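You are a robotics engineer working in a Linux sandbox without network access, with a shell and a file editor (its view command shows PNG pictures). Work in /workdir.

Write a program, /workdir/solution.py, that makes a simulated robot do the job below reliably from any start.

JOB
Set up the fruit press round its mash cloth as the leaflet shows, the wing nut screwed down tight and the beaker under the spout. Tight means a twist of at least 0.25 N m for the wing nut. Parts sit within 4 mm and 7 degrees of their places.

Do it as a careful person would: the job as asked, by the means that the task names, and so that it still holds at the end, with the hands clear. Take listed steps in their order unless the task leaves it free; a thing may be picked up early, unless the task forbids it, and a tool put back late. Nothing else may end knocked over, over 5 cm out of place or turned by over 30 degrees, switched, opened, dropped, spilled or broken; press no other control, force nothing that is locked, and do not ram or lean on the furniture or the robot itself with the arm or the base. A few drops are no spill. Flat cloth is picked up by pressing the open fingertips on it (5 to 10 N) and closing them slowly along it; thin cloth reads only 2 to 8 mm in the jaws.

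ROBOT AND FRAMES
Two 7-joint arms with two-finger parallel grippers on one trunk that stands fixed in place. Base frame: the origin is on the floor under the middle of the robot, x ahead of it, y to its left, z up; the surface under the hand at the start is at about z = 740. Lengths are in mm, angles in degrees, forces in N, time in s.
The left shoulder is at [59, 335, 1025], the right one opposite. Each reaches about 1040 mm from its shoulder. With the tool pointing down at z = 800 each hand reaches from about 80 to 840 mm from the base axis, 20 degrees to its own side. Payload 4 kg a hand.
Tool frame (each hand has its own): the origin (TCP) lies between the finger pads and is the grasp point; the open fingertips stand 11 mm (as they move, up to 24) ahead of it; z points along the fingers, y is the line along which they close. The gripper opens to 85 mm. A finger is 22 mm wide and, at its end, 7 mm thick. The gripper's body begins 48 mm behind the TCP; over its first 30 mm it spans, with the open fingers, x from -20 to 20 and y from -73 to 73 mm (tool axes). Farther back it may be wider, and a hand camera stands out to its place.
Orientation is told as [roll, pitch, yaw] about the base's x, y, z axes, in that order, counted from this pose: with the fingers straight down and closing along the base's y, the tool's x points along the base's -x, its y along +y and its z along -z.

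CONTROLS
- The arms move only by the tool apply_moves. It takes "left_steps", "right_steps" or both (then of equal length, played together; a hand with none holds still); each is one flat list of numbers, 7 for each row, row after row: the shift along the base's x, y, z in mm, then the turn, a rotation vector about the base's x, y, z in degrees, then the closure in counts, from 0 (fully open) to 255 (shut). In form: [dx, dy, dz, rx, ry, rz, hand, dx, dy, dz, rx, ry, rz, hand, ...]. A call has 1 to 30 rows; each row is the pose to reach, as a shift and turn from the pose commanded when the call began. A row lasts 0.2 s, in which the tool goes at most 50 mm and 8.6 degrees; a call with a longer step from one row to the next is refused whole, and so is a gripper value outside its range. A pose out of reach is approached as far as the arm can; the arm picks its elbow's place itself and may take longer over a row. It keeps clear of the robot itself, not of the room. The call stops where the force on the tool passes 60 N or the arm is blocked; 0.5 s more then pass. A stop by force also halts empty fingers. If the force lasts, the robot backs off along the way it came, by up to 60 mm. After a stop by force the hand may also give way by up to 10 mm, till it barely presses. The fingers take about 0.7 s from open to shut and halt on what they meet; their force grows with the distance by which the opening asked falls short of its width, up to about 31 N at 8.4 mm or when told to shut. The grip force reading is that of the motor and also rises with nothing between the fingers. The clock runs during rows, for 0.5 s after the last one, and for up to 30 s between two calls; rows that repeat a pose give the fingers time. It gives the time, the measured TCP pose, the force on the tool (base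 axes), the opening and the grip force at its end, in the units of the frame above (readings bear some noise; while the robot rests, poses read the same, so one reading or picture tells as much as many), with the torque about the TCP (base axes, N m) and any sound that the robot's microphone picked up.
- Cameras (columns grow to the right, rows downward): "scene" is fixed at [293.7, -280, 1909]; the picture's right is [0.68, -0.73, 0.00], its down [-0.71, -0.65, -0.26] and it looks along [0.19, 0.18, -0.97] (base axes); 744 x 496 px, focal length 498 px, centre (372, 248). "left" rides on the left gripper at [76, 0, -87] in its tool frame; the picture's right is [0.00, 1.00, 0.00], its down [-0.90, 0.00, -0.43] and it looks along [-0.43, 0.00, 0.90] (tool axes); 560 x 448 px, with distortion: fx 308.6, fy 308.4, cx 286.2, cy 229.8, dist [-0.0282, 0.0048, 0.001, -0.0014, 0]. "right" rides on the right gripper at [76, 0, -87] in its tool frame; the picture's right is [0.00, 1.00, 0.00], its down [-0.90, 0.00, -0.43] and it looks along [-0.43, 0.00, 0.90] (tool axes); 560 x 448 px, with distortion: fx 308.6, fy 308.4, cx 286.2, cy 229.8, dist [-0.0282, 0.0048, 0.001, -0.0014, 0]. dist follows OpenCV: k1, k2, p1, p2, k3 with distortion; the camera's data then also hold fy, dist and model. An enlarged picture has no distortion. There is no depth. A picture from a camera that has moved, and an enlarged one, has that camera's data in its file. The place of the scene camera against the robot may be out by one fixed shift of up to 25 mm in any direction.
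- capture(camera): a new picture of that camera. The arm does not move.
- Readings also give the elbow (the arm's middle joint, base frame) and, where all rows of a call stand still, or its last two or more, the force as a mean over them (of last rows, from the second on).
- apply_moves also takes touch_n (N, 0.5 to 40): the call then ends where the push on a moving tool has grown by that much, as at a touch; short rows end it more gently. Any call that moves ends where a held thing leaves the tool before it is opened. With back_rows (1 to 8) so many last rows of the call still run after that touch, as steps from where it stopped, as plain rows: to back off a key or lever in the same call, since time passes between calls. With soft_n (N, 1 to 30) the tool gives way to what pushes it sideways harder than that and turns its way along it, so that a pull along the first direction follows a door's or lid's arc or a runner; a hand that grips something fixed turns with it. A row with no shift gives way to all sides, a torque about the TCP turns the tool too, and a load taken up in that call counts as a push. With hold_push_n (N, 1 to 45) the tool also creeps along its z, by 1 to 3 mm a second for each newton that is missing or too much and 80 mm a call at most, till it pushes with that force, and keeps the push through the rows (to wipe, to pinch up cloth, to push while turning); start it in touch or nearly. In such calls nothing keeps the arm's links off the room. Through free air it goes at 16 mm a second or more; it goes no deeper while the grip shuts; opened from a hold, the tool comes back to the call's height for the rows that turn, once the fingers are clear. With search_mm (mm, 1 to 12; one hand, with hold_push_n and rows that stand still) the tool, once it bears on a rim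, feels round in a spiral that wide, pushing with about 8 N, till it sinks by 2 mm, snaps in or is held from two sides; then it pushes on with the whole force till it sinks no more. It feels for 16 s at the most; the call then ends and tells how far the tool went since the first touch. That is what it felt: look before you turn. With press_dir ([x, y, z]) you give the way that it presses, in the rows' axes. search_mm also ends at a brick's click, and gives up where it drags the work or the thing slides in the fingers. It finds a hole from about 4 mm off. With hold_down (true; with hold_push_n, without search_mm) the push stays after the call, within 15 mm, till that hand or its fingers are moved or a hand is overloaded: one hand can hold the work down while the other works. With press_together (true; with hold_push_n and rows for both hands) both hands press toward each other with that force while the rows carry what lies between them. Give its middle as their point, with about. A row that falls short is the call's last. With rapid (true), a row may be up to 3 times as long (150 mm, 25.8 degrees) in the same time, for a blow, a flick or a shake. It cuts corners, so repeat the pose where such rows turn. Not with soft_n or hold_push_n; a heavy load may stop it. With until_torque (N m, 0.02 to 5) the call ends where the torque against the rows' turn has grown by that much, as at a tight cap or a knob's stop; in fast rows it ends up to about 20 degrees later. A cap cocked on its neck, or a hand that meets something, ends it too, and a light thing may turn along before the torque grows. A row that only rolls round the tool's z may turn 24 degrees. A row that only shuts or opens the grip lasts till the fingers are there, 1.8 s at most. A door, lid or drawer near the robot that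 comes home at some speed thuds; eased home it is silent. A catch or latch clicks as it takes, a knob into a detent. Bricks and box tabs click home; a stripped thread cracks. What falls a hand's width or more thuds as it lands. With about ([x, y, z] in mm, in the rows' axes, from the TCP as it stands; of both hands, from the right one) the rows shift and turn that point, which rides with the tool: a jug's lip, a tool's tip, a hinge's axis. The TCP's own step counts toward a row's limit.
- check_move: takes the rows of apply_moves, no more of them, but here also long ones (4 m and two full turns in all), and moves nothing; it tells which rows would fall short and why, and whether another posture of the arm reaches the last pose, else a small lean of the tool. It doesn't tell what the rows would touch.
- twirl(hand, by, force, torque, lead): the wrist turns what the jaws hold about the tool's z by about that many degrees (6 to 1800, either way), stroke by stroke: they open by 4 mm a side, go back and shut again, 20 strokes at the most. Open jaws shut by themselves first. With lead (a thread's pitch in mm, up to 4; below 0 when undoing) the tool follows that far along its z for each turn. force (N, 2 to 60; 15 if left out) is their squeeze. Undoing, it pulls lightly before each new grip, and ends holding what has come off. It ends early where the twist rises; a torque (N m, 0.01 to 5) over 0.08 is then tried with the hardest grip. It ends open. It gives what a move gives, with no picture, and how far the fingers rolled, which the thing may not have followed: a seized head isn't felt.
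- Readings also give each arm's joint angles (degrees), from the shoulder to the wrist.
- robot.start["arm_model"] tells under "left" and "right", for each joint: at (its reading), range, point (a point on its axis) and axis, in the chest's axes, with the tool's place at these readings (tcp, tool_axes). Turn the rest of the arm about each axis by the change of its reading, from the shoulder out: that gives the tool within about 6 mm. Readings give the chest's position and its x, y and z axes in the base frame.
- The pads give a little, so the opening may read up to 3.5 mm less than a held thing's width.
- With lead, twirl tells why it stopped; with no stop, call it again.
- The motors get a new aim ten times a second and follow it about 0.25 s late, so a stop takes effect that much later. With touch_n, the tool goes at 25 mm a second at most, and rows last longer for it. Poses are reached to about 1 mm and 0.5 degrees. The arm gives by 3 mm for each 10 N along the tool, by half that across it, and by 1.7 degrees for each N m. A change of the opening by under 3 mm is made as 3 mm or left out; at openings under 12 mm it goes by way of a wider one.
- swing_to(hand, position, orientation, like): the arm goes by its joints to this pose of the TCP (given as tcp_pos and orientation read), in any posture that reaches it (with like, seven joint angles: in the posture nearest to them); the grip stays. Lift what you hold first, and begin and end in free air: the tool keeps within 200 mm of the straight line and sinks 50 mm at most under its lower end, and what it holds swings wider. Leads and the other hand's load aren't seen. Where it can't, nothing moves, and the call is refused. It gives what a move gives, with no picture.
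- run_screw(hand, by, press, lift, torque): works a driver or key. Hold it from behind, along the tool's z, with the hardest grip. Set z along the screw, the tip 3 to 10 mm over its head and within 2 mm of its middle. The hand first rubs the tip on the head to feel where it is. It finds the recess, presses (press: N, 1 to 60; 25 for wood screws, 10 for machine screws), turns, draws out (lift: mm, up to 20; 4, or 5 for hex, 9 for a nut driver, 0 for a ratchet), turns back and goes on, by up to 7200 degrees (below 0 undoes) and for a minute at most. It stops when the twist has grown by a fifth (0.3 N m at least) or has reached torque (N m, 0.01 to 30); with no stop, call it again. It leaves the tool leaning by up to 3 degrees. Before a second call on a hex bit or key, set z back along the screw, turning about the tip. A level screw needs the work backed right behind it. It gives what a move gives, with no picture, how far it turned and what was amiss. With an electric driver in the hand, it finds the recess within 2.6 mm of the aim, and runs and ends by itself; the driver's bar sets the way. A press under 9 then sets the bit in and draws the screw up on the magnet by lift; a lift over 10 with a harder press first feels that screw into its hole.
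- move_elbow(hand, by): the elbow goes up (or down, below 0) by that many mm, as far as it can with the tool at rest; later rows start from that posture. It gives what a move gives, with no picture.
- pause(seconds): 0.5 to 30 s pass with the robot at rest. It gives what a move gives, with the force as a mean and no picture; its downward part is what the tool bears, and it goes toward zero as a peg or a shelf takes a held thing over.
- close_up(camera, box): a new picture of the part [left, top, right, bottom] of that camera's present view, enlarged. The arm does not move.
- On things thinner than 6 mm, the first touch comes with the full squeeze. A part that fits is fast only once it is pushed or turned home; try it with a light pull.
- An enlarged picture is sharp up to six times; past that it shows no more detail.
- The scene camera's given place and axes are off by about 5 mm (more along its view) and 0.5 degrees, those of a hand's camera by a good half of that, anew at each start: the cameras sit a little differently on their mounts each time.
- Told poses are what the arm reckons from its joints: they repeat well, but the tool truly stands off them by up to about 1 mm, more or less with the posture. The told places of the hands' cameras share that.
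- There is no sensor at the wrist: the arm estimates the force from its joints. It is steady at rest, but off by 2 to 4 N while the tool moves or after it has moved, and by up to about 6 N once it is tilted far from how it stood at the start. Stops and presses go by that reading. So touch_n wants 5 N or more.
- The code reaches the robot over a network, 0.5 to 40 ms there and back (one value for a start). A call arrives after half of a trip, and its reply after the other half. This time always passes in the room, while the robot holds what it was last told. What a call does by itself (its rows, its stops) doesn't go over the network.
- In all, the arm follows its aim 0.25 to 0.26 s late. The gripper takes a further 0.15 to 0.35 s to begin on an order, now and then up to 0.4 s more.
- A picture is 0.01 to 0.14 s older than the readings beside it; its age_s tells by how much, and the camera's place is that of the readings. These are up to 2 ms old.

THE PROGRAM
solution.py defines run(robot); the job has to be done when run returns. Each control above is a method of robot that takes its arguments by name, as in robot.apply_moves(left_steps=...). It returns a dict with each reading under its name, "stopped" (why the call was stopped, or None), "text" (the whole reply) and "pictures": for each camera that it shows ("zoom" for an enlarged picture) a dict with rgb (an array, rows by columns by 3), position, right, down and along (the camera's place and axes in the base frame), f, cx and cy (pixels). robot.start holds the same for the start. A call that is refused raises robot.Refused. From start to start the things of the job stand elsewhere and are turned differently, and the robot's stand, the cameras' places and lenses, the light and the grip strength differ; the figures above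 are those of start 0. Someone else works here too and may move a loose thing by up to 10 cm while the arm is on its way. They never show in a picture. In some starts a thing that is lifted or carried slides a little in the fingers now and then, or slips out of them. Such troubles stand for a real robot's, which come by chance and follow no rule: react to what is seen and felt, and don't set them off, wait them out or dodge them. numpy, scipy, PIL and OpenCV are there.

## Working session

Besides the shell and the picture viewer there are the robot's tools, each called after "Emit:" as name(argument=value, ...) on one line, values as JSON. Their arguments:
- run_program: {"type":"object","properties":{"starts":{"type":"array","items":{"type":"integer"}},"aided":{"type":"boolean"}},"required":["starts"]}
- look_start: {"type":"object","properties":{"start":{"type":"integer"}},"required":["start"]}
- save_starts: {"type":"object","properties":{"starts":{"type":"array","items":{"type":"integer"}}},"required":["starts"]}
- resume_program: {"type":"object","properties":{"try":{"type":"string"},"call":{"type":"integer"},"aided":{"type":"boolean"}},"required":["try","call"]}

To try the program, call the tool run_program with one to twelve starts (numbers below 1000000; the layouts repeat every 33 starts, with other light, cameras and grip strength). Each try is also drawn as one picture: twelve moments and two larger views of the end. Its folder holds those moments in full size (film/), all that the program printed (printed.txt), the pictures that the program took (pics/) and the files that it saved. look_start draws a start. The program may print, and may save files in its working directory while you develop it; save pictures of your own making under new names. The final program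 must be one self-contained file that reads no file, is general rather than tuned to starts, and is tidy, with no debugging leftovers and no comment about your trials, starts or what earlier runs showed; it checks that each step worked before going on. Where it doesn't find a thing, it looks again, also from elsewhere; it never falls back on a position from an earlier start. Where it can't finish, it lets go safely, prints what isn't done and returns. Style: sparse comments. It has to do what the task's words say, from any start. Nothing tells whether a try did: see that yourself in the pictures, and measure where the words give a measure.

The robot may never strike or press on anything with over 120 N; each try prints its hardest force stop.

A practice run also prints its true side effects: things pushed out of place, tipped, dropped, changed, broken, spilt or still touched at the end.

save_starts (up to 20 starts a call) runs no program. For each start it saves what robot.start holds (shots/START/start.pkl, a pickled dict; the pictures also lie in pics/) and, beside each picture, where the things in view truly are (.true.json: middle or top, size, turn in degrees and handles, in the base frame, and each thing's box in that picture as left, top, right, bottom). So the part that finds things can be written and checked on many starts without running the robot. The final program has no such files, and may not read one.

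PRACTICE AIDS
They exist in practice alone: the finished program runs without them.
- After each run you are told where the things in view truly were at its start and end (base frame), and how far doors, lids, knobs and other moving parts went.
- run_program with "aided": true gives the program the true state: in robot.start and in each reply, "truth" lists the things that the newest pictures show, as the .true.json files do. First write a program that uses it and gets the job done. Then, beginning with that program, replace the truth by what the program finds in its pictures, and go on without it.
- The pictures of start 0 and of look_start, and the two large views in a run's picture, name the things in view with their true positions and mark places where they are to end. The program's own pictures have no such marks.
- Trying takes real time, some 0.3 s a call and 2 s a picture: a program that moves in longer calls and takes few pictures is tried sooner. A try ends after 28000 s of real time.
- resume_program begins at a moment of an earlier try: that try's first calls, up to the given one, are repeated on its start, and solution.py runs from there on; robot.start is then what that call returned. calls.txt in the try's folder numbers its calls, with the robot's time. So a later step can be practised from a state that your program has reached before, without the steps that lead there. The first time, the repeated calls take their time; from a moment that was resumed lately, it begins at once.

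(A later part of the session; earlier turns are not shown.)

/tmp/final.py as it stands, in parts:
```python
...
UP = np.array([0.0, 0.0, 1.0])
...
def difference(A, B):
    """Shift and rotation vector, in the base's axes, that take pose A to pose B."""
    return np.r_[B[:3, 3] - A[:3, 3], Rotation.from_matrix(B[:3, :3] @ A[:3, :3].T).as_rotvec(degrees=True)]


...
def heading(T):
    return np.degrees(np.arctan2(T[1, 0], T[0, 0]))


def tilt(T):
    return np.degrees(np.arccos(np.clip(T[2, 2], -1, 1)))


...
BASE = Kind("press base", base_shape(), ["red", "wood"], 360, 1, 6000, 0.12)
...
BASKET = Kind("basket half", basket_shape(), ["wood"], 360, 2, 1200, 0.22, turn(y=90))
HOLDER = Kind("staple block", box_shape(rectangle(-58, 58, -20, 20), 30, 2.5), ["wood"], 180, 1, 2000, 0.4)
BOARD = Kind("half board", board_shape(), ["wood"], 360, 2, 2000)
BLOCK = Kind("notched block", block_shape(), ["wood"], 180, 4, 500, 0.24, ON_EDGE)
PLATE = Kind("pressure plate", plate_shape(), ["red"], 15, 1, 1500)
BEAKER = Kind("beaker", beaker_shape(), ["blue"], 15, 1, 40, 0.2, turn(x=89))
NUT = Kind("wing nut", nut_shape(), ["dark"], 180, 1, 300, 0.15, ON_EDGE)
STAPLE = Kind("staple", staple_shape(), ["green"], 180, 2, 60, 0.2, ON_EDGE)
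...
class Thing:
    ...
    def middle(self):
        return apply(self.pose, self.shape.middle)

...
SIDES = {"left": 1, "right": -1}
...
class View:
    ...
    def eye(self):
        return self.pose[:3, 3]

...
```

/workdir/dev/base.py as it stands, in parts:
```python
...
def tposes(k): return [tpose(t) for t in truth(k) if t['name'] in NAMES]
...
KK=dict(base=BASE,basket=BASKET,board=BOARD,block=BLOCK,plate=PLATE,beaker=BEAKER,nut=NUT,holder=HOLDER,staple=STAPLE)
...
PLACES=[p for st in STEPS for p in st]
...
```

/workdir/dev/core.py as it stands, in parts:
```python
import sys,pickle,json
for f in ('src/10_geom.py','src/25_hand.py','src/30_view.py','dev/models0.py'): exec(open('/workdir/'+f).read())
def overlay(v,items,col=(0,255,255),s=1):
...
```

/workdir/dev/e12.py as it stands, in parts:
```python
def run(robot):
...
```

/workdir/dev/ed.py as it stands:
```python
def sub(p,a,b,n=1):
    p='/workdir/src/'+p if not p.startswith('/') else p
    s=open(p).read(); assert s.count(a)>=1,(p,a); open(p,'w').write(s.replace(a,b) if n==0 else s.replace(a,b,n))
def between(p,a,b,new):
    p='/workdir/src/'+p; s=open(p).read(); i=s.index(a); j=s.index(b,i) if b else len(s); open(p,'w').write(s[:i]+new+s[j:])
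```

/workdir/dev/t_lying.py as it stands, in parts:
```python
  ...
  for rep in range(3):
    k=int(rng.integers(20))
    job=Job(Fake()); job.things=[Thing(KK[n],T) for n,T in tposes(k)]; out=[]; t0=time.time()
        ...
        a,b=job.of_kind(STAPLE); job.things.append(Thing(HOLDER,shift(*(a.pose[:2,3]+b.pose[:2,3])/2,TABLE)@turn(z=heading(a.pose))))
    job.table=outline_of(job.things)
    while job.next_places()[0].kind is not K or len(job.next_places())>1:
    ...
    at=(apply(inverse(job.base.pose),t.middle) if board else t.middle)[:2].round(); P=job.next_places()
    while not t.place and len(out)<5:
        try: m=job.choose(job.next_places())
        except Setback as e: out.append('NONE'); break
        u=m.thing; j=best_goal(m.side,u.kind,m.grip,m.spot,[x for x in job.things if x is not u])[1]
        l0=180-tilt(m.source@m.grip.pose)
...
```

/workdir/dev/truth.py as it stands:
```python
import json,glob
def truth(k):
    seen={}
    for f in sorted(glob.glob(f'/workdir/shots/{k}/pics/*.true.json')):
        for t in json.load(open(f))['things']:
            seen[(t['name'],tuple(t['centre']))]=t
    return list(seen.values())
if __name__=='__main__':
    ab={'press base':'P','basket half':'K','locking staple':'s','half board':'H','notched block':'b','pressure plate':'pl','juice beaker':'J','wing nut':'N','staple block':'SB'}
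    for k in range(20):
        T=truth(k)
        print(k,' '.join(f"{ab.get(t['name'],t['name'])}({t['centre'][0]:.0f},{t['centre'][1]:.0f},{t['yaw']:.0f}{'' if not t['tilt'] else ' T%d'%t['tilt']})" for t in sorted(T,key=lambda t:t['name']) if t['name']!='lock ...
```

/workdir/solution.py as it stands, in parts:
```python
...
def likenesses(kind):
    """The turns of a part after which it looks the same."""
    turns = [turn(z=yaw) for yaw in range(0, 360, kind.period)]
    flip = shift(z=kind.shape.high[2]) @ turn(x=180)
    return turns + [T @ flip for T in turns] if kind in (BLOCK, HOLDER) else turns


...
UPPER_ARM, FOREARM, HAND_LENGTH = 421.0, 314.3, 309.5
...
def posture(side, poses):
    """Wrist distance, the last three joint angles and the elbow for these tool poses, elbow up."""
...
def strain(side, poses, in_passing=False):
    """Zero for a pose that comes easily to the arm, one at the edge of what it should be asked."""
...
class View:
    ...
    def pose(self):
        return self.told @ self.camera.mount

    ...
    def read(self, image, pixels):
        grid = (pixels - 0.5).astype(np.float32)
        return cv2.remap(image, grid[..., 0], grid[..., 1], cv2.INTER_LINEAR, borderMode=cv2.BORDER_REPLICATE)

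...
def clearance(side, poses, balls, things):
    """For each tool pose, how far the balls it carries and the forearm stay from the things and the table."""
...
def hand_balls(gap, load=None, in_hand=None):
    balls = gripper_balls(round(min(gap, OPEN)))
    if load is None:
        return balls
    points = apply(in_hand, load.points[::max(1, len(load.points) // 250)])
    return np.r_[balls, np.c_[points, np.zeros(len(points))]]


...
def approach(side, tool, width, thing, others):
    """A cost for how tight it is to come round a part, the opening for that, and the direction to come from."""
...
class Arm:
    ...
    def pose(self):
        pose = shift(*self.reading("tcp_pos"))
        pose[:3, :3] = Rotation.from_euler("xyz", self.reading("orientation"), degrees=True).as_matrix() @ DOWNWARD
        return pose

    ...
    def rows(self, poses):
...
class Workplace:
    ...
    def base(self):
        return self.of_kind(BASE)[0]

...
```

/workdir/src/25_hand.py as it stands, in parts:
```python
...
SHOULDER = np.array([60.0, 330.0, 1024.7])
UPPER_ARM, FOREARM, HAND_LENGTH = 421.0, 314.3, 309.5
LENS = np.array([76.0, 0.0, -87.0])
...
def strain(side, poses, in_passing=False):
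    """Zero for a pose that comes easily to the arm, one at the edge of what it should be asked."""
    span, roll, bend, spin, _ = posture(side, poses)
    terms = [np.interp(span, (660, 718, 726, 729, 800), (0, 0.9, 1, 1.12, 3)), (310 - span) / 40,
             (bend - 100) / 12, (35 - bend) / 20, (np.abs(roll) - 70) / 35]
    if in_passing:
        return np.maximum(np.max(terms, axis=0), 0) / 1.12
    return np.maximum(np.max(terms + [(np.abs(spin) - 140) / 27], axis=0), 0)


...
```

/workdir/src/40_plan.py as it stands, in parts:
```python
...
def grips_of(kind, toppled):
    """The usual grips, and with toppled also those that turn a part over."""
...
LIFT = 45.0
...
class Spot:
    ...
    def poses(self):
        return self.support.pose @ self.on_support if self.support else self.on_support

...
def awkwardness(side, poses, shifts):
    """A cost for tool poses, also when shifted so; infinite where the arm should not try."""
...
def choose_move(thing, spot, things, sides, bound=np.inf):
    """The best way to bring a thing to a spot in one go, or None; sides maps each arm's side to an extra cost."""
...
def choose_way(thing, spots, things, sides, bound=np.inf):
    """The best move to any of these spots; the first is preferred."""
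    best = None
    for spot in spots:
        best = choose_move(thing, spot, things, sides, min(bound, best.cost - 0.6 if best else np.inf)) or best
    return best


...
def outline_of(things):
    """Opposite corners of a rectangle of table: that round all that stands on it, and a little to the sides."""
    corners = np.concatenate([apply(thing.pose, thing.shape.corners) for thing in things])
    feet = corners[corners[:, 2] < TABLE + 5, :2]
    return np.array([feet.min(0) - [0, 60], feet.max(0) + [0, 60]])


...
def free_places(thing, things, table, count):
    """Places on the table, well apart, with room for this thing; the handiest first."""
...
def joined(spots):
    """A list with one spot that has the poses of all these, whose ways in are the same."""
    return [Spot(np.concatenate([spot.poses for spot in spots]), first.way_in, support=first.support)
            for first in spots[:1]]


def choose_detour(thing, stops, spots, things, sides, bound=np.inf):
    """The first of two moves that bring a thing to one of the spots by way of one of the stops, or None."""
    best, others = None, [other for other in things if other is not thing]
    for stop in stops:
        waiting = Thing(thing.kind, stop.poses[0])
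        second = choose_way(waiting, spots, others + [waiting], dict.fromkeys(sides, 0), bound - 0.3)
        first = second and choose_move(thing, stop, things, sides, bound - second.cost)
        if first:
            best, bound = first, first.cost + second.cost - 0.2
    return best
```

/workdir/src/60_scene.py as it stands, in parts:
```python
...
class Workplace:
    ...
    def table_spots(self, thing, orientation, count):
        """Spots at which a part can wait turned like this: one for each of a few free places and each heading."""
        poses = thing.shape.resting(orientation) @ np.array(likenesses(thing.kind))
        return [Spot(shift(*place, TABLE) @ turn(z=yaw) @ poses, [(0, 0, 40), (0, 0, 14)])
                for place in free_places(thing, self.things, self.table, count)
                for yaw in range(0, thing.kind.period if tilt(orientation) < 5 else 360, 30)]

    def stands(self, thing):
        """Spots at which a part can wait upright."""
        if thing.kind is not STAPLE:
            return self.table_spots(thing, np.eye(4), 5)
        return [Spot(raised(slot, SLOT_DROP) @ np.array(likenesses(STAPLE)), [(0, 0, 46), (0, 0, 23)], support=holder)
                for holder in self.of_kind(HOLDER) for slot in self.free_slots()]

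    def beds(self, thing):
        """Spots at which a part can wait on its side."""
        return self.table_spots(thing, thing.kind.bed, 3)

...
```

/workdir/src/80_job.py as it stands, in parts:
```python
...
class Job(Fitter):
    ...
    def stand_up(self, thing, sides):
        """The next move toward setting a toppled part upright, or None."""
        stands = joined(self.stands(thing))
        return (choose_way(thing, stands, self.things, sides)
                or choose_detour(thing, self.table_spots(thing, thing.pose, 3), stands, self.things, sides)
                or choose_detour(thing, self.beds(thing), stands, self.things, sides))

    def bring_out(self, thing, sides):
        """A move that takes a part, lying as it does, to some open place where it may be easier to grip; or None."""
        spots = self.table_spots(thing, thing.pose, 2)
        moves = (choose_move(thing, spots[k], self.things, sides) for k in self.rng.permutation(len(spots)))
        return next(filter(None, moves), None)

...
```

```bash
cd /workdir; cp keep/final1.py solution.py; cat > /tmp/an.py <<'EOF'
exec(open('/workdir/dev/base.py').read())
import collections
out=pickle.load(open('/workdir/runs/041_start26/probe.pkl','rb'))
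C=collections.Counter(); rows=[]
for P,t in out:
    m=re.search(r'\(row (\d+): ([^;]*);',t)
    if not m: C[t[:40]]+=1; continue
    T=P[int(m[1])-1]; w=T[:3,3]-HAND_LENGTH*T[:3,2]; sp,ro,be,spin,el=posture(-1,T)
    C[m[2]]+=1; rows.append((m[2],f"tcp {T[:3,3].round()} w {w.round()} span {sp:.0f} roll {ro:.0f} bend {be:.0f} spin {spin:.0f} el {el.round()} st {strain(-1,T,True):.2f} {re.search('short by[^;)]*',t)[0]} r{m[1]}"))
print(C)
for k in C:
    r=[x for kk,x in rows if kk==k]
    if r: print(k); print('\n'.join(r[:32]))
EOF
python /tmp/an.py
```

```text
Counter({'every row is in reach': 873, 'the arm would meet the other arm': 19, "the arm would meet the robot's body": 5, 'joint 6, 7 at its end (1 is at the shoulder)': 2, 'joint 7 at its end (1 is at the shoulder)': 1})
the arm would meet the robot's body
tcp [345. 170. 755.] w [ 72. 232. 886.] span 579 roll 67 bend 74 spin -59 el [  69.   70. 1155.] st 0.00 short by 10.0 mm and 2.0 degrees r20
tcp [422. 229. 942.] w [ 207.  136. 1145.] span 504 roll 75 bend 36 spin 155 el [ 138.  -84. 1358.] st 0.14 short by 18.0 mm and 6.0 degrees r19
tcp [319. -15. 802.] w [ 159.   27. 1063.] span 373 roll 61 bend 38 spin 149 el [ 129.  -81. 1357.] st 0.00 short by 7.0 mm and 3.0 degrees r18
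tcp [343.  36. 806.] w [ 174.   17. 1064.] span 367 roll 81 bend 30 spin 155 el [ 140.  -87. 1359.] st 0.29 short by 14.0 mm and 4.0 degrees r19
tcp [ 391. -107. 1017.] w [ 180.   32. 1195.] span 418 roll 55 bend 75 spin 152 el [ 109. -181. 1415.] st 0.00 short by 3.0 mm and 7.0 degrees r19
the arm would meet the other arm
tcp [403. 264. 884.] w [ 161.  321. 1068.] span 660 roll 55 bend 78 spin 60 el [ 118.   44. 1210.] st 0.01 short by 9.0 mm and 3.0 degrees r16
tcp [325. 108. 786.] w [112. 283. 927.] span 623 roll 47 bend 91 spin -159 el [  94.   69. 1156.] st 0.00 short by 18.0 mm and 5.0 degrees r18
tcp [332. 254. 797.] w [ 114.  242. 1017.] span 575 roll 59 bend 54 spin -49 el [  94.   27. 1245.] st 0.00 short by 6.0 mm and 1.0 degrees r18
tcp [361. 302. 864.] w [ 153.  308. 1093.] span 649 roll 47 bend 66 spin -109 el [ 113.   31. 1235.] st 0.00 short by 6.0 mm and 1.0 degrees r19
tcp [335. 151. 829.] w [ 158.  329. 1011.] span 666 roll 41 bend 97 spin 61 el [ 118.   61. 1171.] st 0.08 short by 10.0 mm and 4.0 degrees r17
tcp [346. 253. 832.] w [ 144.  296. 1062.] span 632 roll 46 bend 69 spin -93 el [ 109.   33. 1232.] st 0.00 short by 19.0 mm and 2.0 degrees r17
tcp [377. 245. 808.] w [131. 292. 991.] span 627 roll 59 bend 70 spin -113 el [ 104.   53. 1194.] st 0.00 short by 21.0 mm and 3.0 degrees r19
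tcp [342. 322. 810.] w [ 119.  252. 1013.] span 585 roll 70 bend 48 spin -35 el [  97.   32. 1236.] st 0.00 short by 21.0 mm and 3.0 degrees r17
tcp [323. 258. 800.] w [ 136.  273. 1047.] span 608 roll 45 bend 59 spin -86 el [ 105.   28. 1241.] st 0.00 short by 13.0 mm and 1.0 degrees r17
tcp [353. 227. 803.] w [ 118.  258. 1002.] span 591 roll 58 bend 64 spin 10 el [  96.   38. 1226.] st 0.00 short by 20.0 mm and 5.0 degrees r18
tcp [343. 136. 822.] w [ 136.  271. 1008.] span 606 roll 47 bend 82 spin -14 el [ 107.   40. 1219.] st 0.00 short by 11.0 mm and 3.0 degrees r16
tcp [395. 359. 782.] w [166. 330. 987.] span 670 roll 58 bend 58 spin 70 el [ 123.   66. 1152.] st 0.14 short by 3.0 mm and 1.0 degrees r19
tcp [366. 297. 826.] w [ 159.  309. 1055.] span 647 roll 48 bend 64 spin 64 el [ 117.   41. 1215.] st 0.00 short by 18.0 mm and 6.0 degrees r16
tcp [370. 343. 790.] w [ 166.  342. 1023.] span 680 roll 46 bend 65 spin 102 el [ 122.   63. 1161.] st 0.28 short by 13.0 mm and 4.0 degrees r19
tcp [321. 371. 788.] w [ 165.  294. 1044.] span 633 roll 42 bend 43 spin -126 el [ 122.   38. 1220.] st 0.00 short by 9.0 mm and 1.0 degrees r20
tcp [353. 272. 817.] w [ 161.  356. 1044.] span 694 roll 41 bend 85 spin 79 el [ 118.   66. 1157.] st 0.46 short by 7.0 mm and 2.0 degrees r16
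tcp [ 409.  333. 1077.] w [ 168.  333. 1271.] span 715 roll 51 bend 86 spin -1 el [ 118.   23. 1246.] st 0.76 short by 16.0 mm and 3.0 degrees r19
tcp [397. 295. 781.] w [150. 316. 967.] span 655 roll 60 bend 67 spin -119 el [ 115.   67. 1155.] st 0.00 short by 18.0 mm and 2.0 degrees r20
tcp [342. 264. 783.] w [107. 252. 985.] span 586 roll 64 bend 57 spin -116 el [  90.   43. 1218.] st 0.00 short by 14.0 mm and 2.0 degrees r20
joint 6, 7 at its end (1 is at the shoulder)
tcp [415. 191. 777.] w [164. 193. 958.] span 537 roll 78 bend 55 spin 164 el [ 132.   32. 1227.] st 0.20 short by 6.0 mm and 2.0 degrees r20
tcp [345. -19. 845.] w [ 120.  -55. 1055.] span 283 roll 105 bend 45 spin 163 el [ 112.  -91. 1367.] st 0.90 short by 7.0 mm and 2.0 degrees r16
joint 7 at its end (1 is at the shoulder)
tcp [ 414.   61. 1152.] w [ 183.  -42. 1329.] span 437 roll 61 bend 40 spin 168 el [  68. -310. 1445.] st 0.00 short by 10.0 mm and 7.0 degrees r17
```

```bash
cd /workdir; cat > /tmp/ed3.py <<'EOF'
exec(open('/workdir/dev/ed.py').read())
sub('25_hand.py','''UPPER_ARM, FOREARM''','''OTHER_ARM = np.array([80.0, -345.0])  # where it rises when it is parked, as the left arm has it
UPPER_ARM, FOREARM''')
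sub('25_hand.py','''    terms = [np.interp(span, (660, 718, 726, 729, 800), (0, 0.9, 1, 1.12, 3)), (310 - span) / 40,
             (bend - 100) / 12, (35 - bend) / 20, (np.abs(roll) - 70) / 35]
''','''    wrist = poses[..., :2, 3] - HAND_LENGTH * poses[..., :2, 2]
    apart = np.linalg.norm(wrist * [1, side] - OTHER_ARM, axis=-1)
    terms = [np.interp(span, (660, 718, 726, 729, 800), (0, 0.9, 1, 1.12, 3)), (310 - span) / 40,
             (bend - 100) / 12, (35 - bend) / 20, (np.abs(roll) - 70) / 35, (215 - apart) / 60]
''')
EOF
python /tmp/ed3.py; cat dev/base.py | head -30; python - <<'EOF'
exec(open('/workdir/dev/base.py').read())
out=pickle.load(open('/workdir/runs/041_start26/probe.pkl','rb'))
import collections
C=collections.Counter()
for P,t in out:
    C[('ok' if 'every row' in t else 'blocked', 'admitted' if strain(-1,P,True).max()<=1 and strain(-1,P[-1])<=1 else 'refused')]+=1
print(C)
EOF
```

```text
import sys,pickle,json,glob,time
for f in sorted(glob.glob('/workdir/src/*.py')): exec(compile(open(f).read(),f,'exec'))
np.set_printoptions(suppress=True,linewidth=200,precision=2)
sys.path.insert(0,'/workdir/dev')
from truth import truth
NAMES={'press base':('base',(0,27.5)),'basket half':('basket',(-32.5,0)),'half board':('board',(-27.5,0)),'notched block':('block',(0,0)),'pressure plate':('plate',(0,0)),'juice beaker':('beaker',(0,0)),'wing nut':('nut',(0,0)),'staple block':('holder',(0,0)),'locking staple':('staple',(0,0))}
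def tpose(t):
    n,o=NAMES[t['name']]
    return n,shift(*t['centre'][:2],t['foot_top_z'][0]+(22 if n=='staple' else 0))@turn(z=t['yaw'])@shift(*o)
def tposes(k): return [tpose(t) for t in truth(k) if t['name'] in NAMES]
def save(ims,out,cols=2):
    ims=[np.dstack([i]*3) if i.ndim==2 else i for i in ims]
    w=max(i.shape[1] for i in ims);h=max(i.shape[0] for i in ims)
    rows=(len(ims)+cols-1)//cols
    W=np.zeros((h*rows,w*cols,3),np.uint8)
    for j,i in enumerate(ims): W[(j//cols)*h:(j//cols)*h+i.shape[0],(j%cols)*w:(j%cols)*w+i.shape[1]]=i
    cv2.imwrite(out,W[...,::-1])
def overlay(v,items,col=(0,255,255),s=1,im=None):
    if im is None: im=cv2.resize(v.rgb,None,fx=s,fy=s,interpolation=cv2.INTER_CUBIC)
    for sh,T in items:
        idx=v.visible(sh,T)
        for q in v.project(apply(T,sh.points[idx]))*s-0.5:
            cv2.circle(im,(int(q[0]*16),int(q[1]*16)),10,col,-1,cv2.LINE_AA,4)
    return im
def toolof(st,c):
    T=shift(*st[c+'_tcp_pos']); T[:3,:3]=Rotation.from_euler('xyz',st[c+'_orientation'],degrees=True).as_matrix()@DOWNWARD; return T
def start_views(k):
    st=pickle.load(open(f'/workdir/shots/{k}/start.pkl','rb')); V=[]
    for c in ('left','right'):
        v=View(st['pictures'][c],Camera()); v.tool=toolof(st,c); v.screens=[(gripper_shape(85),v.tool,3.)]; v.learn_cast(); V.append(v)
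Counter({('ok', 'admitted'): 839, ('ok', 'refused'): 34, ('blocked', 'refused'): 20, ('blocked', 'admitted'): 7})
```

Emit:
save_starts(starts=[20,21,22,23,24,25,26,27,28,29,30,31,32])

```text
shots/20: start.pkl, pics/000_scene.true.json, pics/000_right.true.json, pics/000_left.true.json
shots/21: start.pkl, pics/000_scene.true.json, pics/000_right.true.json, pics/000_left.true.json
shots/22: start.pkl, pics/000_scene.true.json, pics/000_right.true.json, pics/000_left.true.json
shots/23: start.pkl, pics/000_scene.true.json, pics/000_right.true.json, pics/000_left.true.json
shots/24: start.pkl, pics/000_scene.true.json, pics/000_right.true.json, pics/000_left.true.json
shots/25: start.pkl, pics/000_scene.true.json, pics/000_right.true.json, pics/000_left.true.json
shots/26: start.pkl, pics/000_scene.true.json, pics/000_right.true.json, pics/000_left.true.json
shots/27: start.pkl, pics/000_scene.true.json, pics/000_right.true.json, pics/000_left.true.json
shots/28: start.pkl, pics/000_scene.true.json, pics/000_right.true.json, pics/000_left.true.json
shots/29: start.pkl, pics/000_scene.true.json, pics/000_right.true.json, pics/000_left.true.json
shots/30: start.pkl, pics/000_scene.true.json, pics/000_right.true.json, pics/000_left.true.json
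shots/31: start.pkl, pics/000_scene.true.json, pics/000_right.true.json, pics/000_left.true.json
shots/32: start.pkl, pics/000_scene.true.json, pics/000_right.true.json, pics/000_left.true.json
```

```bash
cd /workdir; cat dev/truth.py; sed -i 's/k=int(rng.integers(20))/k=int(rng.integers(33))/' dev/t_lying.py; (timeout 560 python dev/t_plan.py 20 21 22 23 24 25 26 27 28 29 30 31 32 > /tmp/p1.txt 2>&1 &) ; OMP_NUM_THREADS=1 timeout 560 python dev/t_lying.py 5 block:side block:side block:side block:side block:sideB block:sideB block:back > /tmp/p2.txt 2>&1; cat /tmp/p1.txt /tmp/p2.txt
```

```text
import json,glob
def truth(k):
    seen={}
    for f in sorted(glob.glob(f'/workdir/shots/{k}/pics/*.true.json')):
        for t in json.load(open(f))['things']:
            seen[(t['name'],tuple(t['centre']))]=t
    return list(seen.values())
if __name__=='__main__':
    ab={'press base':'P','basket half':'K','locking staple':'s','half board':'H','notched block':'b','pressure plate':'pl','juice beaker':'J','wing nut':'N','staple block':'SB'}
    for k in range(20):
        T=truth(k)
        print(k,' '.join(f"{ab.get(t['name'],t['name'])}({t['centre'][0]:.0f},{t['centre'][1]:.0f},{t['yaw']:.0f}{'' if not t['tilt'] else ' T%d'%t['tilt']})" for t in sorted(T,key=lambda t:t['name']) if t['name']!='locking staple'))
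20 bas:L0.4/24 bas:L0.7/24 sta:R0.4/8 sta:R1.1/16 hal:R1.8/16 hal:L2.1/8 low:L0.8/4 low:R1.0/16 upp:L1.0/16 upp:R1.0/4 pre:R0.4/8 win:L0.2/8 bea:R0.7/24 span 4 0.0 19s
21 bas:L0.5/24 bas:L1.3/24 sta:R0.5/8 sta:L0.7/16 hal:L1.5/8 hal:L1.5/8 low:L0.8/4 low:L0.9/12 upp:R0.9/4 upp:R1.0/16 pre:R0.8/16 win:R0.6/16 bea:R0.7/24 span 6 0.1 14s
22 bas:L0.4/24 bas:L1.0/24 sta:R0.6/8 sta:R0.6/8 hal:R1.5/8 hal:L1.7/8 low:R0.8/4 low:R0.8/4 upp:R0.9/4 upp:R1.0/16 pre:R0.3/8 win:R0.2/8 bea:L0.7/24 span 0 0.0 14s
23 bas:L0.7/24 bas:L1.1/24 sta:R0.4/8 sta:L1.0/16 hal:L1.7/8 hal:L2.9/8 low:R0.8/12 low:L0.9/8 upp:R0.9/4 upp:R1.1/16 pre:L0.3/8 win:R0.6/16 bea:L3.4/32 span 6 0.1 17s
24 bas:L0.7/24 bas:L0.9/24 sta:R0.4/8 sta:R0.9/16 hal:L2.9/8 VIA:L0.9/0 hal:L1.5/8 low:L0.8/4 low:L0.9/8 upp:R0.8/4 upp:L4.4/8w80 pre:R0.4/8 win:L0.3/8 bea:R0.7/24 span 4 0.0 139s
25 bas:L0.7/24 bas:L1.5/24 sta:R0.4/8 sta:R1.5/16 hal:R1.6/8 hal:L2.5/8 low:R0.8/4 low:R1.4/24 upp:R0.8/4 upp:L0.9/8 pre:R0.8/16 win:R0.6/16 bea:R0.7/24 span 12 0.4 17s
26 bas:L0.6/24 bas:L0.9/24 sta:R0.4/8 sta:R0.6/8 hal:R1.5/8 hal:L1.5/8 low:R0.8/4 low:R0.8/4 upp:R0.8/4 upp:L0.8/4 pre:R0.3/8 win:R0.3/8 bea:R2.4/8 span 0 0.0 21s
27 bas:L0.4/24 bas:L0.4/24 sta:R0.4/8 sta:R0.8/16 hal:R1.5/8 hal:L3.0/8 low:R0.8/4 low:R0.8/12 upp:R0.8/4 upp:L0.9/8 pre:R0.3/8 win:R0.3/8 bea:R3.3/32 span 6 0.1 18s
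28 bas:L0.4/24 bas:L0.6/24 sta:R0.4/8 sta:R3.1/24 hal:L1.5/8 hal:L1.5/8 low:L0.8/4 low:L1.0/16 upp:R0.8/12 upp:L1.2/8 pre:L0.9/16 win:R1.6/32 bea:R0.7/24 span 6 0.1 23s
29 bas:L0.4/24 bas:L0.8/24 sta:R0.4/8 sta:R1.2/16 hal:R1.5/8 hal:L1.6/8 low:R0.8/4 low:L1.0/8 upp:R0.8/4 upp:R1.0/8 pre:L0.3/8 win:R0.3/8 bea:R0.7/24 span 6 0.1 18s
30 bas:L0.7/24 bas:L0.8/32 sta:R0.4/8 sta:R0.6/8 hal:L1.6/8 hal:R1.8/16 low:L0.8/4 low:R0.8/4 upp:R0.9/12 upp:L1.2/24 pre:R0.3/8 win:R0.2/8 bea:R0.7/24 span 0 0.0 17s
31 bas:L0.5/24 bas:L1.2/24 sta:R0.4/8 sta:R0.9/16 hal:R1.6/8 hal:L2.7/8 low:L0.8/4 low:R0.8/12 upp:L0.8/4 upp:R0.8/4 pre:R0.4/8 win:R0.2/8 bea:R0.7/24 span 4 0.1 21s
32 bas:R0.5/24 bas:R1.1/24 sta:R0.4/8 sta:R1.1/8 hal:L1.9/8 hal:L2.1/8 low:L0.8/4 low:R0.9/8 upp:R0.8/4 upp:R1.1/4 pre:R0.3/8 win:R0.3/8 bea:R0.7/24 span 4 0.1 14s
block side 22 [ 374. -475.] stand:R5.6/48>42w80 PLACE:L0.8/4>4w14 7s
block side 26 [ 525. -324.] stand:L5.5/30>60w80 *PLACE:R0.8/4>4w14 PLACE:L0.8/4>4w14 8s
block side 21 [ 605. -289.] stand:R6.4/30>60w80 PLACE:L0.8/4>4w14 4s
block side 2 [ 706. -167.] bed:R1.4/6>6w80 stand:L5.5/30>60w80 *PLACE:L0.8/4>4w14 PLACE:L0.8/4>4w14 85s
block side 3 [ 463. -147.] stand:L5.5/30>60w80 PLACE:L1.0/8>8w14 3s
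block side 4 [ 392. -229.] stand:L6.7/30>60w80 PLACE:L1.0/4>4w14 4s
```

```bash
cd /workdir; pgrep -af "python" | head; cmp solution.py keep/final1.py && echo "solution = final1"; diff -r src keep/src_final1; cat /tmp/p2.txt
```

```text
solution = final1
diff -r src/25_hand.py keep/src_final1/25_hand.py
4d3
< OTHER_ARM = np.array([80.0, -345.0])  # where it rises when it is parked, as the left arm has it
82,83d80
<     wrist = poses[..., :2, 3] - HAND_LENGTH * poses[..., :2, 2]
<     apart = np.linalg.norm(wrist * [1, side] - OTHER_ARM, axis=-1)
85c82
<              (bend - 100) / 12, (35 - bend) / 20, (np.abs(roll) - 70) / 35, (215 - apart) / 60]
---
>              (bend - 100) / 12, (35 - bend) / 20, (np.abs(roll) - 70) / 35]
block side 22 [ 374. -475.] stand:R5.6/48>42w80 PLACE:L0.8/4>4w14 7s
block side 26 [ 525. -324.] stand:L5.5/30>60w80 *PLACE:R0.8/4>4w14 PLACE:L0.8/4>4w14 8s
block side 21 [ 605. -289.] stand:R6.4/30>60w80 PLACE:L0.8/4>4w14 4s
block side 2 [ 706. -167.] bed:R1.4/6>6w80 stand:L5.5/30>60w80 *PLACE:L0.8/4>4w14 PLACE:L0.8/4>4w14 85s
block side 3 [ 463. -147.] stand:L5.5/30>60w80 PLACE:L1.0/8>8w14 3s
block side 4 [ 392. -229.] stand:L6.7/30>60w80 PLACE:L1.0/4>4w14 4s
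```

```bash
cd /workdir; cat > /tmp/t7.py <<'EOF'
import sys,faulthandler
sys.argv=['x','5','block:side','block:side','block:side']
src=open('/workdir/dev/t_lying.py').read()
src=src.replace("    while not t.place and len(out)<5:","    N=globals().get('N',0)+1\n    if N!=7: continue\n    print(k,at,heading(t.pose),[(x.kind.name[:5],x.middle[:2].round().tolist()) for x in job.things if not x.place],heading(job.base.pose),flush=True); pickle.dump([(x.kind.name,x.pose,PLACES.index(x.place) if x.place else None) for x in job.things],open('/tmp/case7.pkl','wb')); faulthandler.dump_traceback_later(60,repeat=True)\n    while not t.place and len(out)<5:")
src=src.replace("        u=m.thing;","        print('move',m.cost,time.time()-t0,flush=True); u=m.thing;")
exec(src)
EOF
OMP_NUM_THREADS=1 timeout 330 python /tmp/t7.py 2>&1 | grep -v "numpy\|scipy\|<string>\|t7.py" | cut -c1-400 | head -70
```

```text
17 [ 796. -272.] 5.233060930972778 [('press', [636.0, 33.0]), ('notch', [796.0, -272.0]), ('notch', [862.0, 73.0]), ('notch', [671.0, -391.0]), ('press', [613.0, -235.0]), ('beake', [486.0, -207.0]), ('wing ', [783.0, -397.0]), ('stapl', [724.0, -199.0])] -92.99999999999999
Timeout (0:01:00)!
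Thread 0x00007fe28eca2780 (most recent call first):
  File "/workdir/src/25_hand.py", line 88 in strain
  File "/workdir/src/40_plan.py", line 200 in awkwardness
  File "/workdir/src/40_plan.py", line 276 in choose_move
  File "/workdir/src/40_plan.py", line 302 in choose_way
  File "/workdir/src/40_plan.py", line 384 in choose_detour
  File "/workdir/src/80_job.py", line 46 in stand_up
  File "/workdir/src/80_job.py", line 26 in choose
Timeout (0:01:00)!
Thread 0x00007fe28eca2780 (most recent call first):
  File "/workdir/src/25_hand.py", line 70 in posture
  File "/workdir/src/40_plan.py", line 80 in clearance
  File "/workdir/src/40_plan.py", line 244 in put_cost
  File "/workdir/src/40_plan.py", line 256 in <lambda>
  File "/workdir/src/40_plan.py", line 314 in cheapest
  File "/workdir/src/40_plan.py", line 253 in best_goal
  File "/workdir/src/40_plan.py", line 286 in choose_move
  File "/workdir/src/40_plan.py", line 302 in choose_way
  File "/workdir/src/40_plan.py", line 384 in choose_detour
  File "/workdir/src/80_job.py", line 47 in stand_up
  File "/workdir/src/80_job.py", line 26 in choose
move 0.9308553021257187 172.95402717590332
Timeout (0:01:00)!
Thread 0x00007fe28eca2780 (most recent call first):
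  File "/workdir/src/25_hand.py", line 85 in strain
  File "/workdir/src/40_plan.py", line 234 in way_out
  File "/workdir/src/40_plan.py", line 246 in put_cost
  File "/workdir/src/40_plan.py", line 256 in <lambda>
  File "/workdir/src/40_plan.py", line 314 in cheapest
  File "/workdir/src/40_plan.py", line 253 in best_goal
  File "/workdir/src/40_plan.py", line 286 in choose_move
  File "/workdir/src/40_plan.py", line 302 in choose_way
  File "/workdir/src/40_plan.py", line 384 in choose_detour
  File "/workdir/src/80_job.py", line 46 in stand_up
  File "/workdir/src/80_job.py", line 26 in choose
Timeout (0:01:00)!
Thread 0x00007fe28eca2780 (most recent call first):
  File "/workdir/src/40_plan.py", line 89 in clearance
  File "/workdir/src/40_plan.py", line 235 in way_out
  File "/workdir/src/40_plan.py", line 246 in put_cost
  File "/workdir/src/40_plan.py", line 256 in <lambda>
  File "/workdir/src/40_plan.py", line 314 in cheapest
  File "/workdir/src/40_plan.py", line 253 in best_goal
  File "/workdir/src/40_plan.py", line 286 in choose_move
  File "/workdir/src/40_plan.py", line 302 in choose_way
  File "/workdir/src/40_plan.py", line 384 in choose_detour
  File "/workdir/src/80_job.py", line 46 in stand_up
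  File "/workdir/src/80_job.py", line 26 in choose
Timeout (0:01:00)!
Thread 0x00007fe28eca2780 (most recent call first):
  File "/workdir/src/25_hand.py", line 72 in posture
  File "/workdir/src/25_hand.py", line 81 in strain
  File "/workdir/src/40_plan.py", line 200 in awkwardness
  File "/workdir/src/40_plan.py", line 276 in choose_move
  File "/workdir/src/40_plan.py", line 302 in choose_way
  File "/workdir/src/40_plan.py", line 384 in choose_detour
  File "/workdir/src/80_job.py", line 47 in stand_up
  File "/workdir/src/80_job.py", line 26 in choose
```

```bash
cd /workdir; cat > /tmp/t8.py <<'EOF'
exec(open('/workdir/dev/base.py').read())
class Fake:
    start={f'{s}_{k}':v for s in SIDES for k,v in (('tcp_pos',[400,0,1000]),('orientation',[0,0,0]))}
job=Job(Fake()); job.things=[]
for n,T,p in pickle.load(open('/tmp/case7.pkl','rb')):
    K=[k for k in (BASE,BASKET,HOLDER,BOARD,BLOCK,PLATE,BEAKER,NUT,STAPLE) if k.name==n][0]; t=Thing(K,T); t.place=None if p is None else PLACES[p]; job.things.append(t)
job.table=outline_of([Thing(KK[n],T) for n,T in tposes(17)]); print(job.table)
t=[t for t in job.things if t.toppled][0]; print(free_places(t,job.things,job.table,5), len(grips_of(BLOCK,True)), len(grips_of(BLOCK,False)))
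stands=joined(job.stands(t)); others=[o for o in job.things if o is not t]
t0=time.time(); print(choose_way(t,stands,job.things,{1:0,-1:0}),time.time()-t0)
for nm,stops in (('same',job.table_spots(t,t.pose,3)),('bed',job.beds(t))):
  for s in stops[:24]:
    t0=time.time(); w=Thing(BLOCK,s.poses[0]); m=choose_way(w,stands,others+[w],{1:0,-1:0}); t1=time.time(); f=choose_move(t,s,job.things,{1:0,-1:0})
    print(nm,w.middle.round(),round(heading(w.pose)),round(tilt(w.pose)),m and (round(m.cost,1),m.side),f and (round(f.cost,1),f.side),f'{t1-t0:.1f} {time.time()-t1:.1f}',flush=True)
EOF
OMP_NUM_THREADS=1 timeout 500 python /tmp/t8.py
```

```text
[[ 449.33 -470.79]
 [ 899.36  512.64]]
[array([490, 255]), array([610, 240]), array([ 490, -330]), array([715, 240]), array([550, 330])] 2970 2880
None 1.5343523025512695
same [490. 255. 747.] 5 90 (np.float64(5.6), 1) None 5.6 0.0
same [490. 255. 747.] 35 90 (np.float64(5.6), 1) None 2.6 0.0
same [490. 255. 747.] 65 90 (np.float64(5.6), 1) None 1.6 0.0
same [490. 255. 747.] 95 90 (np.float64(5.6), 1) None 2.1 0.0
same [490. 255. 747.] 125 90 (np.float64(5.6), 1) None 1.7 0.0
same [490. 255. 747.] 155 90 (np.float64(5.6), 1) None 3.1 0.0
same [490. 255. 747.] -175 90 (np.float64(5.6), 1) None 3.5 0.0
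same [490. 255. 747.] -145 90 (np.float64(5.6), 1) None 2.7 0.0
same [490. 255. 747.] -115 90 (np.float64(5.6), 1) None 1.6 0.0
same [490. 255. 747.] -85 90 (np.float64(5.6), 1) None 2.1 0.0
same [490. 255. 747.] -55 90 (np.float64(5.6), 1) None 2.0 0.0
same [490. 255. 747.] -25 90 (np.float64(5.6), 1) None 3.1 0.0
same [610. 240. 747.] 5 90 (np.float64(5.3), 1) None 4.1 0.0
same [610. 240. 747.] 35 90 (np.float64(5.8), 1) None 1.7 0.0
same [610. 240. 747.] 65 90 (np.float64(7.0), 1) None 1.3 0.0
same [610. 240. 747.] 95 90 (np.float64(5.6), -1) None 1.9 0.0
same [610. 240. 747.] 125 90 (np.float64(5.8), 1) None 1.7 0.0
same [610. 240. 747.] 155 90 (np.float64(5.6), 1) None 3.3 0.0
same [610. 240. 747.] -175 90 (np.float64(5.3), 1) None 4.2 0.0
same [610. 240. 747.] -145 90 (np.float64(5.8), 1) None 1.7 0.0
same [610. 240. 747.] -115 90 (np.float64(7.0), 1) None 1.3 0.0
same [610. 240. 747.] -85 90 (np.float64(5.6), -1) None 2.0 0.0
same [610. 240. 747.] -55 90 (np.float64(5.8), 1) None 1.5 0.0
same [610. 240. 747.] -25 90 (np.float64(5.6), 1) None 3.4 0.0
bed [490. 255. 747.] 0 90 (np.float64(5.6), 1) None 3.4 0.0
bed [490. 255. 747.] 30 90 (np.float64(5.6), 1) None 3.0 0.0
bed [490. 255. 747.] 60 90 (np.float64(5.6), 1) None 1.5 0.0
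bed [490. 255. 747.] 90 90 (np.float64(5.6), 1) None 1.8 0.0
bed [490. 255. 747.] 120 90 (np.float64(5.6), 1) None 1.8 0.0
bed [490. 255. 747.] 150 90 (np.float64(5.6), 1) None 3.1 0.0
bed [490. 255. 747.] 180 90 (np.float64(5.6), 1) None 3.7 0.0
bed [490. 255. 747.] -150 90 (np.float64(5.6), 1) None 3.7 0.0
bed [490. 255. 747.] -120 90 (np.float64(5.6), 1) None 1.8 0.0
bed [490. 255. 747.] -90 90 (np.float64(5.6), 1) None 1.9 0.0
bed [490. 255. 747.] -60 90 (np.float64(5.6), 1) None 1.9 0.0
bed [490. 255. 747.] -30 90 (np.float64(5.6), 1) None 3.2 0.0
bed [610. 240. 747.] 0 90 (np.float64(5.2), 1) None 3.7 0.0
bed [610. 240. 747.] 30 90 (np.float64(5.6), 1) None 2.3 0.0
bed [610. 240. 747.] 60 90 (np.float64(6.8), 1) None 1.6 0.0
bed [610. 240. 747.] 90 90 (np.float64(5.5), -1) None 2.3 0.0
bed [610. 240. 747.] 120 90 (np.float64(6.0), -1) None 1.6 0.0
bed [610. 240. 747.] 150 90 (np.float64(5.6), 1) None 3.2 0.0
bed [610. 240. 747.] 180 90 (np.float64(5.2), 1) None 3.7 0.0
bed [610. 240. 747.] -150 90 (np.float64(5.6), 1) None 2.2 0.0
bed [610. 240. 747.] -120 90 (np.float64(6.8), 1) None 1.6 0.0
bed [610. 240. 747.] -90 90 (np.float64(5.5), -1) None 2.3 0.0
bed [610. 240. 747.] -60 90 (np.float64(6.0), -1) None 1.6 0.0
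bed [610. 240. 747.] -30 90 (np.float64(5.6), 1) None 3.3 0.0
```

```bash
cd /workdir; cat > /tmp/ed4.py <<'EOF'
exec(open('/workdir/dev/ed.py').read())
between('40_plan.py','    usable = np.flatnonzero(((spot.poses[:, None]','    best = None\n    for least, cost','''    downward = [((ends[:, 2, :3] @ poses[:, :3, 2].T) < -0.3).any(0) for ends in (sources, spot.poses)]
    queue = []
    for side, extra in sides.items():
        usable = np.flatnonzero(np.all(downward, axis=0))
        take = awkwardness(side, sources[:, None] @ poses[usable], [LIFT * UP])
        usable, take = usable[np.isfinite(take.min(0))], take[:, np.isfinite(take.min(0))]
        put = awkwardness(side, spot.poses[:, None] @ poses[usable], spot.way_in).min(0)
        for k in np.flatnonzero(np.isfinite(put)):
            grip = grips[usable[k]]
            failures = sum(np.abs(difference(old, grip.pose)).max() < 10 for old in thing.bad_grips)
            cost = extra + grip.cost + 1.5 * failures
            queue.append((cost + take[:, k].min() + put[k], cost, side, grip, take[:, k]))
''')
EOF
python /tmp/ed4.py; cat > /tmp/t9.py <<'EOF'
exec(open('/tmp/t8.py').read().split("t0=time.time(); print(choose_way")[0])
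import cProfile,pstats
def f():
  for s in job.beds(t)[12:18]:
    t0=time.time(); w=Thing(BLOCK,s.poses[0]); m=choose_way(w,stands,others+[w],{1:0,-1:0}); print(m and m.cost,time.time()-t0)
f(); cProfile.run('f()','/tmp/prof'); pstats.Stats('/tmp/prof').sort_stats('cumtime').print_stats(14)
EOF
OMP_NUM_THREADS=1 timeout 500 python /tmp/t9.py | cut -c1-150
```

```text
[[ 449.33 -470.79]
 [ 899.36  512.64]]
[array([490, 255]), array([610, 240]), array([ 490, -330]), array([715, 240]), array([550, 330])] 2970 2880
5.182838927729956 4.7074294090271
5.633142503137588 0.7777266502380371
6.8107460274573395 0.1421644687652588
5.456887302548553 1.0497167110443115
5.96558769987613 0.3104746341705322
5.573050219592975 2.020216941833496
5.182838927729956 2.830195426940918
5.633142503137588 0.9410274028778076
6.8107460274573395 0.16641569137573242
5.456887302548553 1.2177913188934326
5.96558769987613 0.3752868175506592
5.573050219592975 2.4117844104766846
Tue Dec 29 10:54:56 2026    /tmp/prof

         3406043 function calls in 7.949 seconds

   Ordered by: cumulative time
   List reduced from 182 to 14 due to restriction <14>

   ncalls  tottime  percall  cumtime  percall filename:lineno(function)
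        1    0.000    0.000    7.949    7.949 {built-in method builtins.exec}
        1    0.000    0.000    7.949    7.949 <string>:1(<module>)
        1    0.000    0.000    7.949    7.949 /tmp/t9.py:3(f)
        6    0.001    0.000    7.942    1.324 /workdir/src/40_plan.py:300(choose_way)
        6    0.025    0.004    7.942    1.324 /workdir/src/40_plan.py:266(choose_move)
      347    0.005    0.000    7.351    0.021 /workdir/src/40_plan.py:251(best_goal)
      413    0.012    0.000    7.066    0.017 /workdir/src/40_plan.py:308(cheapest)
     3723    2.365    0.001    6.097    0.002 /workdir/src/40_plan.py:75(clearance)
     1010    0.004    0.000    5.952    0.006 /workdir/src/40_plan.py:256(<lambda>)
     1010    0.043    0.000    5.948    0.006 /workdir/src/40_plan.py:240(put_cost)
      456    0.095    0.000    3.920    0.009 /workdir/src/40_plan.py:229(way_out)
     6648    0.582    0.000    1.860    0.000 /workdir/src/25_hand.py:61(posture)
     2925    0.136    0.000    1.256    0.000 /workdir/src/25_hand.py:79(strain)
      347    0.006    0.000    0.963    0.003 /workdir/src/40_plan.py:254(<lambda>)
```

```bash
cd /workdir; cat > /tmp/ed5.py <<'EOF'
exec(open('/workdir/dev/ed.py').read())
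sub('40_plan.py','''        second = choose_way(waiting, spots, others + [waiting], dict.fromkeys(sides, 0), bound - 0.3)
        first = second and choose_move(thing, stop, things, sides, bound - second.cost)
        if first:
''','''        first = choose_move(thing, stop, things, sides, bound - 0.3)
        second = first and choose_way(waiting, spots, others + [waiting], dict.fromkeys(sides, 0), bound - first.cost)
        if second:
''')
sub('60_scene.py','''    def stands(self, thing):''','''    def stands(self, thing, count=5):''')
sub('60_scene.py','''return self.table_spots(thing, np.eye(4), 5)''','''return self.table_spots(thing, np.eye(4), count)''')
sub('60_scene.py','''return self.table_spots(thing, thing.kind.bed, 3)''','''return self.table_spots(thing, thing.kind.bed, 5)''')
sub('80_job.py','''        stands = joined(self.stands(thing))
        return (choose_way(thing, stands, self.things, sides)
                or choose_detour(thing, self.table_spots(thing, thing.pose, 3), stands, self.things, sides)
''','''        handy, stands = joined(self.stands(thing)), joined(self.stands(thing, 16))
        return (choose_way(thing, handy + stands, self.things, sides)
                or choose_detour(thing, self.table_spots(thing, thing.pose, 5), stands, self.things, sides)
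''')
sub('80_job.py','''spots = self.table_spots(thing, thing.pose, 2)''','''spots = self.table_spots(thing, thing.pose, 4)''')
EOF
python /tmp/ed5.py
sed -i 's/    job.table=outline_of(job.things)/    job.table=outline_of(job.things); job.table[0,0]=min(job.table[0,0],385); job.table[1,0]=max(job.table[1,0],880)/' dev/t_lying.py
(OMP_NUM_THREADS=1 timeout 560 python dev/t_lying.py 6 block:side block:side block:side block:side block:side block:side block:side block:side > /tmp/p1.txt 2>&1 &) ; OMP_NUM_THREADS=1 timeout 560 python dev/t_lying.py 5 block:side block:side block:side block:side block:sideB block:sideB block:back > /tmp/p2.txt 2>&1; cat /tmp/p1.txt; echo; cat /tmp/p2.txt
```

```text
block side 14 [ 818. -327.] stand:R5.5/36>54w80 PLACE:L0.8/4>4w14 7s

block side 22 [ 374. -475.] stand:R5.6/48>42w80 PLACE:L0.8/4>4w14 7s
block side 26 [ 525. -324.] stand:L5.5/30>60w80 *PLACE:R0.8/4>4w14 PLACE:L0.8/4>4w14 8s
block side 21 [ 605. -289.] stand:R6.4/30>60w80 PLACE:L0.8/4>4w14 6s
block side 2 [ 706. -167.] bed:R1.4/6>6w80 stand:L5.5/36>54w80 *PLACE:L0.8/4>4w14 *PLACE:R0.8/4>4w14 PLACE:L1.0/16>16w14 66s
block side 3 [ 463. -147.] stand:L5.5/30>60w80 *PLACE:R1.0/16>16w14 PLACE:L0.9/8>8w14 6s
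block side 4 [ 392. -229.] stand:L6.7/30>60w80 PLACE:L1.0/4>4w14 5s
Traceback (most recent call last):
  File "/workdir/dev/t_lying.py", line 28, in <module>
    try: m=job.choose(job.next_places())
           ~~~~~~~~~~^^^^^^^^^^^^^^^^^^^
  File "/workdir/src/80_job.py", line 38, in choose
    self.push_out(thing)
    ~~~~~~~~~~~~~^^^^^^^
  File "/workdir/src/70_handle.py", line 266, in push_out
    self.travel(arm, raised(pose, LIFT))
    ~~~~~~~~~~~^^^^^^^^^^^^^^^^^^^^^^^^^
  File "/workdir/src/60_scene.py", line 71, in travel
    self.park(self.arms[-arm.side])
    ~~~~~~~~~^^^^^^^^^^^^^^^^^^^^^^
  File "/workdir/src/60_scene.py", line 65, in park
    self.go(arm, tool_pose((400, 570 * arm.side, 1080), 140 * arm.side))
    ~~~~~~~^^^^^^^^^^^^^^^^^^^^^^^^^^^^^^^^^^^^^^^^^^^^^^^^^^^^^^^^^^^^^
  File "/workdir/src/60_scene.py", line 77, in go
    balls = hand_balls(arm.gap, arm.load and arm.load.shape, arm.hold)
                       ^^^^^^^
  File "/workdir/src/50_rig.py", line 36, in gap
    return self.reading("finger_gap")
           ~~~~~~~~~~~~^^^^^^^^^^^^^^
  File "/workdir/src/50_rig.py", line 26, in reading
    return self.rig.readings[f"{self.name}_{what}"]
           ~~~~~~~~~~~~~~~~~^^^^^^^^^^^^^^^^^^^^^^^
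KeyError: 'left_finger_gap'
```

```bash
cd /workdir; cmp solution.py keep/final1.py && echo "solution = final1"; cat > /tmp/t8.py <<'EOF'
exec(open('/workdir/dev/base.py').read())
class Fake:
    start={f'{s}_{k}':v for s in SIDES for k,v in (('tcp_pos',[400,0,1000]),('orientation',[0,0,0]))}
job=Job(Fake()); job.things=[]
for n,T,p in pickle.load(open('/tmp/case7.pkl','rb')):
    K=[k for k in (BASE,BASKET,HOLDER,BOARD,BLOCK,PLATE,BEAKER,NUT,STAPLE) if k.name==n][0]; t=Thing(K,T); t.place=None if p is None else PLACES[p]; job.things.append(t)
job.table=np.array([[385,-470],[899,512.]])
t=[t for t in job.things if t.toppled][0]; print(np.array(free_places(t,job.things,job.table,16)).tolist())
stands=joined(job.stands(t,16)); others=[o for o in job.things if o is not t]
t0=time.time(); print(choose_way(t,stands,job.things,{1:0,-1:0}),time.time()-t0)
for s in job.table_spots(t,t.pose,8)[::2]:
    if abs(heading(s.poses[0])-90)>91: continue
    t0=time.time(); w=Thing(BLOCK,s.poses[0]); f=choose_move(t,s,job.things,{1:0,-1:0}); t1=time.time(); m=f and choose_way(w,stands,others+[w],{1:0,-1:0})
    print(w.middle.round(),round(heading(w.pose)),round(tilt(w.pose)),f and (round(float(f.cost),1),f.side),m and (round(float(m.cost),1),m.side),f'{t1-t0:.1f} {time.time()-t1:.1f}',flush=True)
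print([(x.kind.name[:5],x.middle[:2].round().tolist(),round(heading(x.pose))) for x in job.things if not x.place])
G=grips_of(BLOCK,True); import collections; C=collections.Counter()
for g in G:
  for same in likenesses(BLOCK):
    T=t.pose@same@g.pose
    if np.isfinite(awkwardness(-1,T,[LIFT*UP])): C[(g.width,bool(np.isfinite(approach(-1,T,g.width,t,others)[0])),bool(clearance(-1,[T],hand_balls(min(85,g.width+9)),[])[0]>1.2))]+=1
print(C)
EOF
OMP_NUM_THREADS=1 timeout 400 python /tmp/t8.py
```

```text
solution = final1
[[430, 210], [520, 255], [610, 240], [430, -120], [445, 315], [430, -315], [520, -330], [715, 240], [430, 45], [580, 330], [685, 330], [505, 390], [460, -405], [775, 315], [595, 420], [430, 450]]
None 0.1470780372619629
[430. 210. 747.] 5 90 None None 0.0 0.0
[430. 210. 747.] 65 90 None None 0.0 0.0
[430. 210. 747.] 125 90 None None 0.0 0.0
[520. 255. 747.] 5 90 None None 0.0 0.0
[520. 255. 747.] 65 90 None None 0.0 0.0
[520. 255. 747.] 125 90 None None 0.0 0.0
[610. 240. 747.] 5 90 None None 0.0 0.0
[610. 240. 747.] 65 90 None None 0.0 0.0
[610. 240. 747.] 125 90 None None 0.0 0.0
[ 430. -120.  747.] 5 90 None None 0.0 0.0
[ 430. -120.  747.] 65 90 None None 0.0 0.0
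[ 430. -120.  747.] 125 90 None None 0.0 0.0
[445. 315. 747.] 5 90 None None 0.0 0.0
[445. 315. 747.] 65 90 None None 0.0 0.0
[445. 315. 747.] 125 90 None None 0.0 0.0
[ 430. -315.  747.] 5 90 None None 0.0 0.0
[ 430. -315.  747.] 65 90 None None 0.0 0.0
[ 430. -315.  747.] 125 90 None None 0.0 0.0
[ 520. -330.  747.] 5 90 None None 0.0 0.0
[ 520. -330.  747.] 65 90 None None 0.0 0.0
[ 520. -330.  747.] 125 90 None None 0.0 0.0
[715. 240. 747.] 5 90 None None 0.0 0.0
[715. 240. 747.] 65 90 None None 0.0 0.0
[715. 240. 747.] 125 90 None None 0.0 0.0
[('press', [636.0, 33.0], -93), ('notch', [796.0, -272.0], 5), ('notch', [862.0, 73.0], 147), ('notch', [671.0, -391.0], 19), ('press', [613.0, -235.0], -89), ('beake', [486.0, -207.0], 32), ('wing ', [783.0, -397.0], -88), ('stapl', [724.0, -199.0], -80)]
Counter()
```

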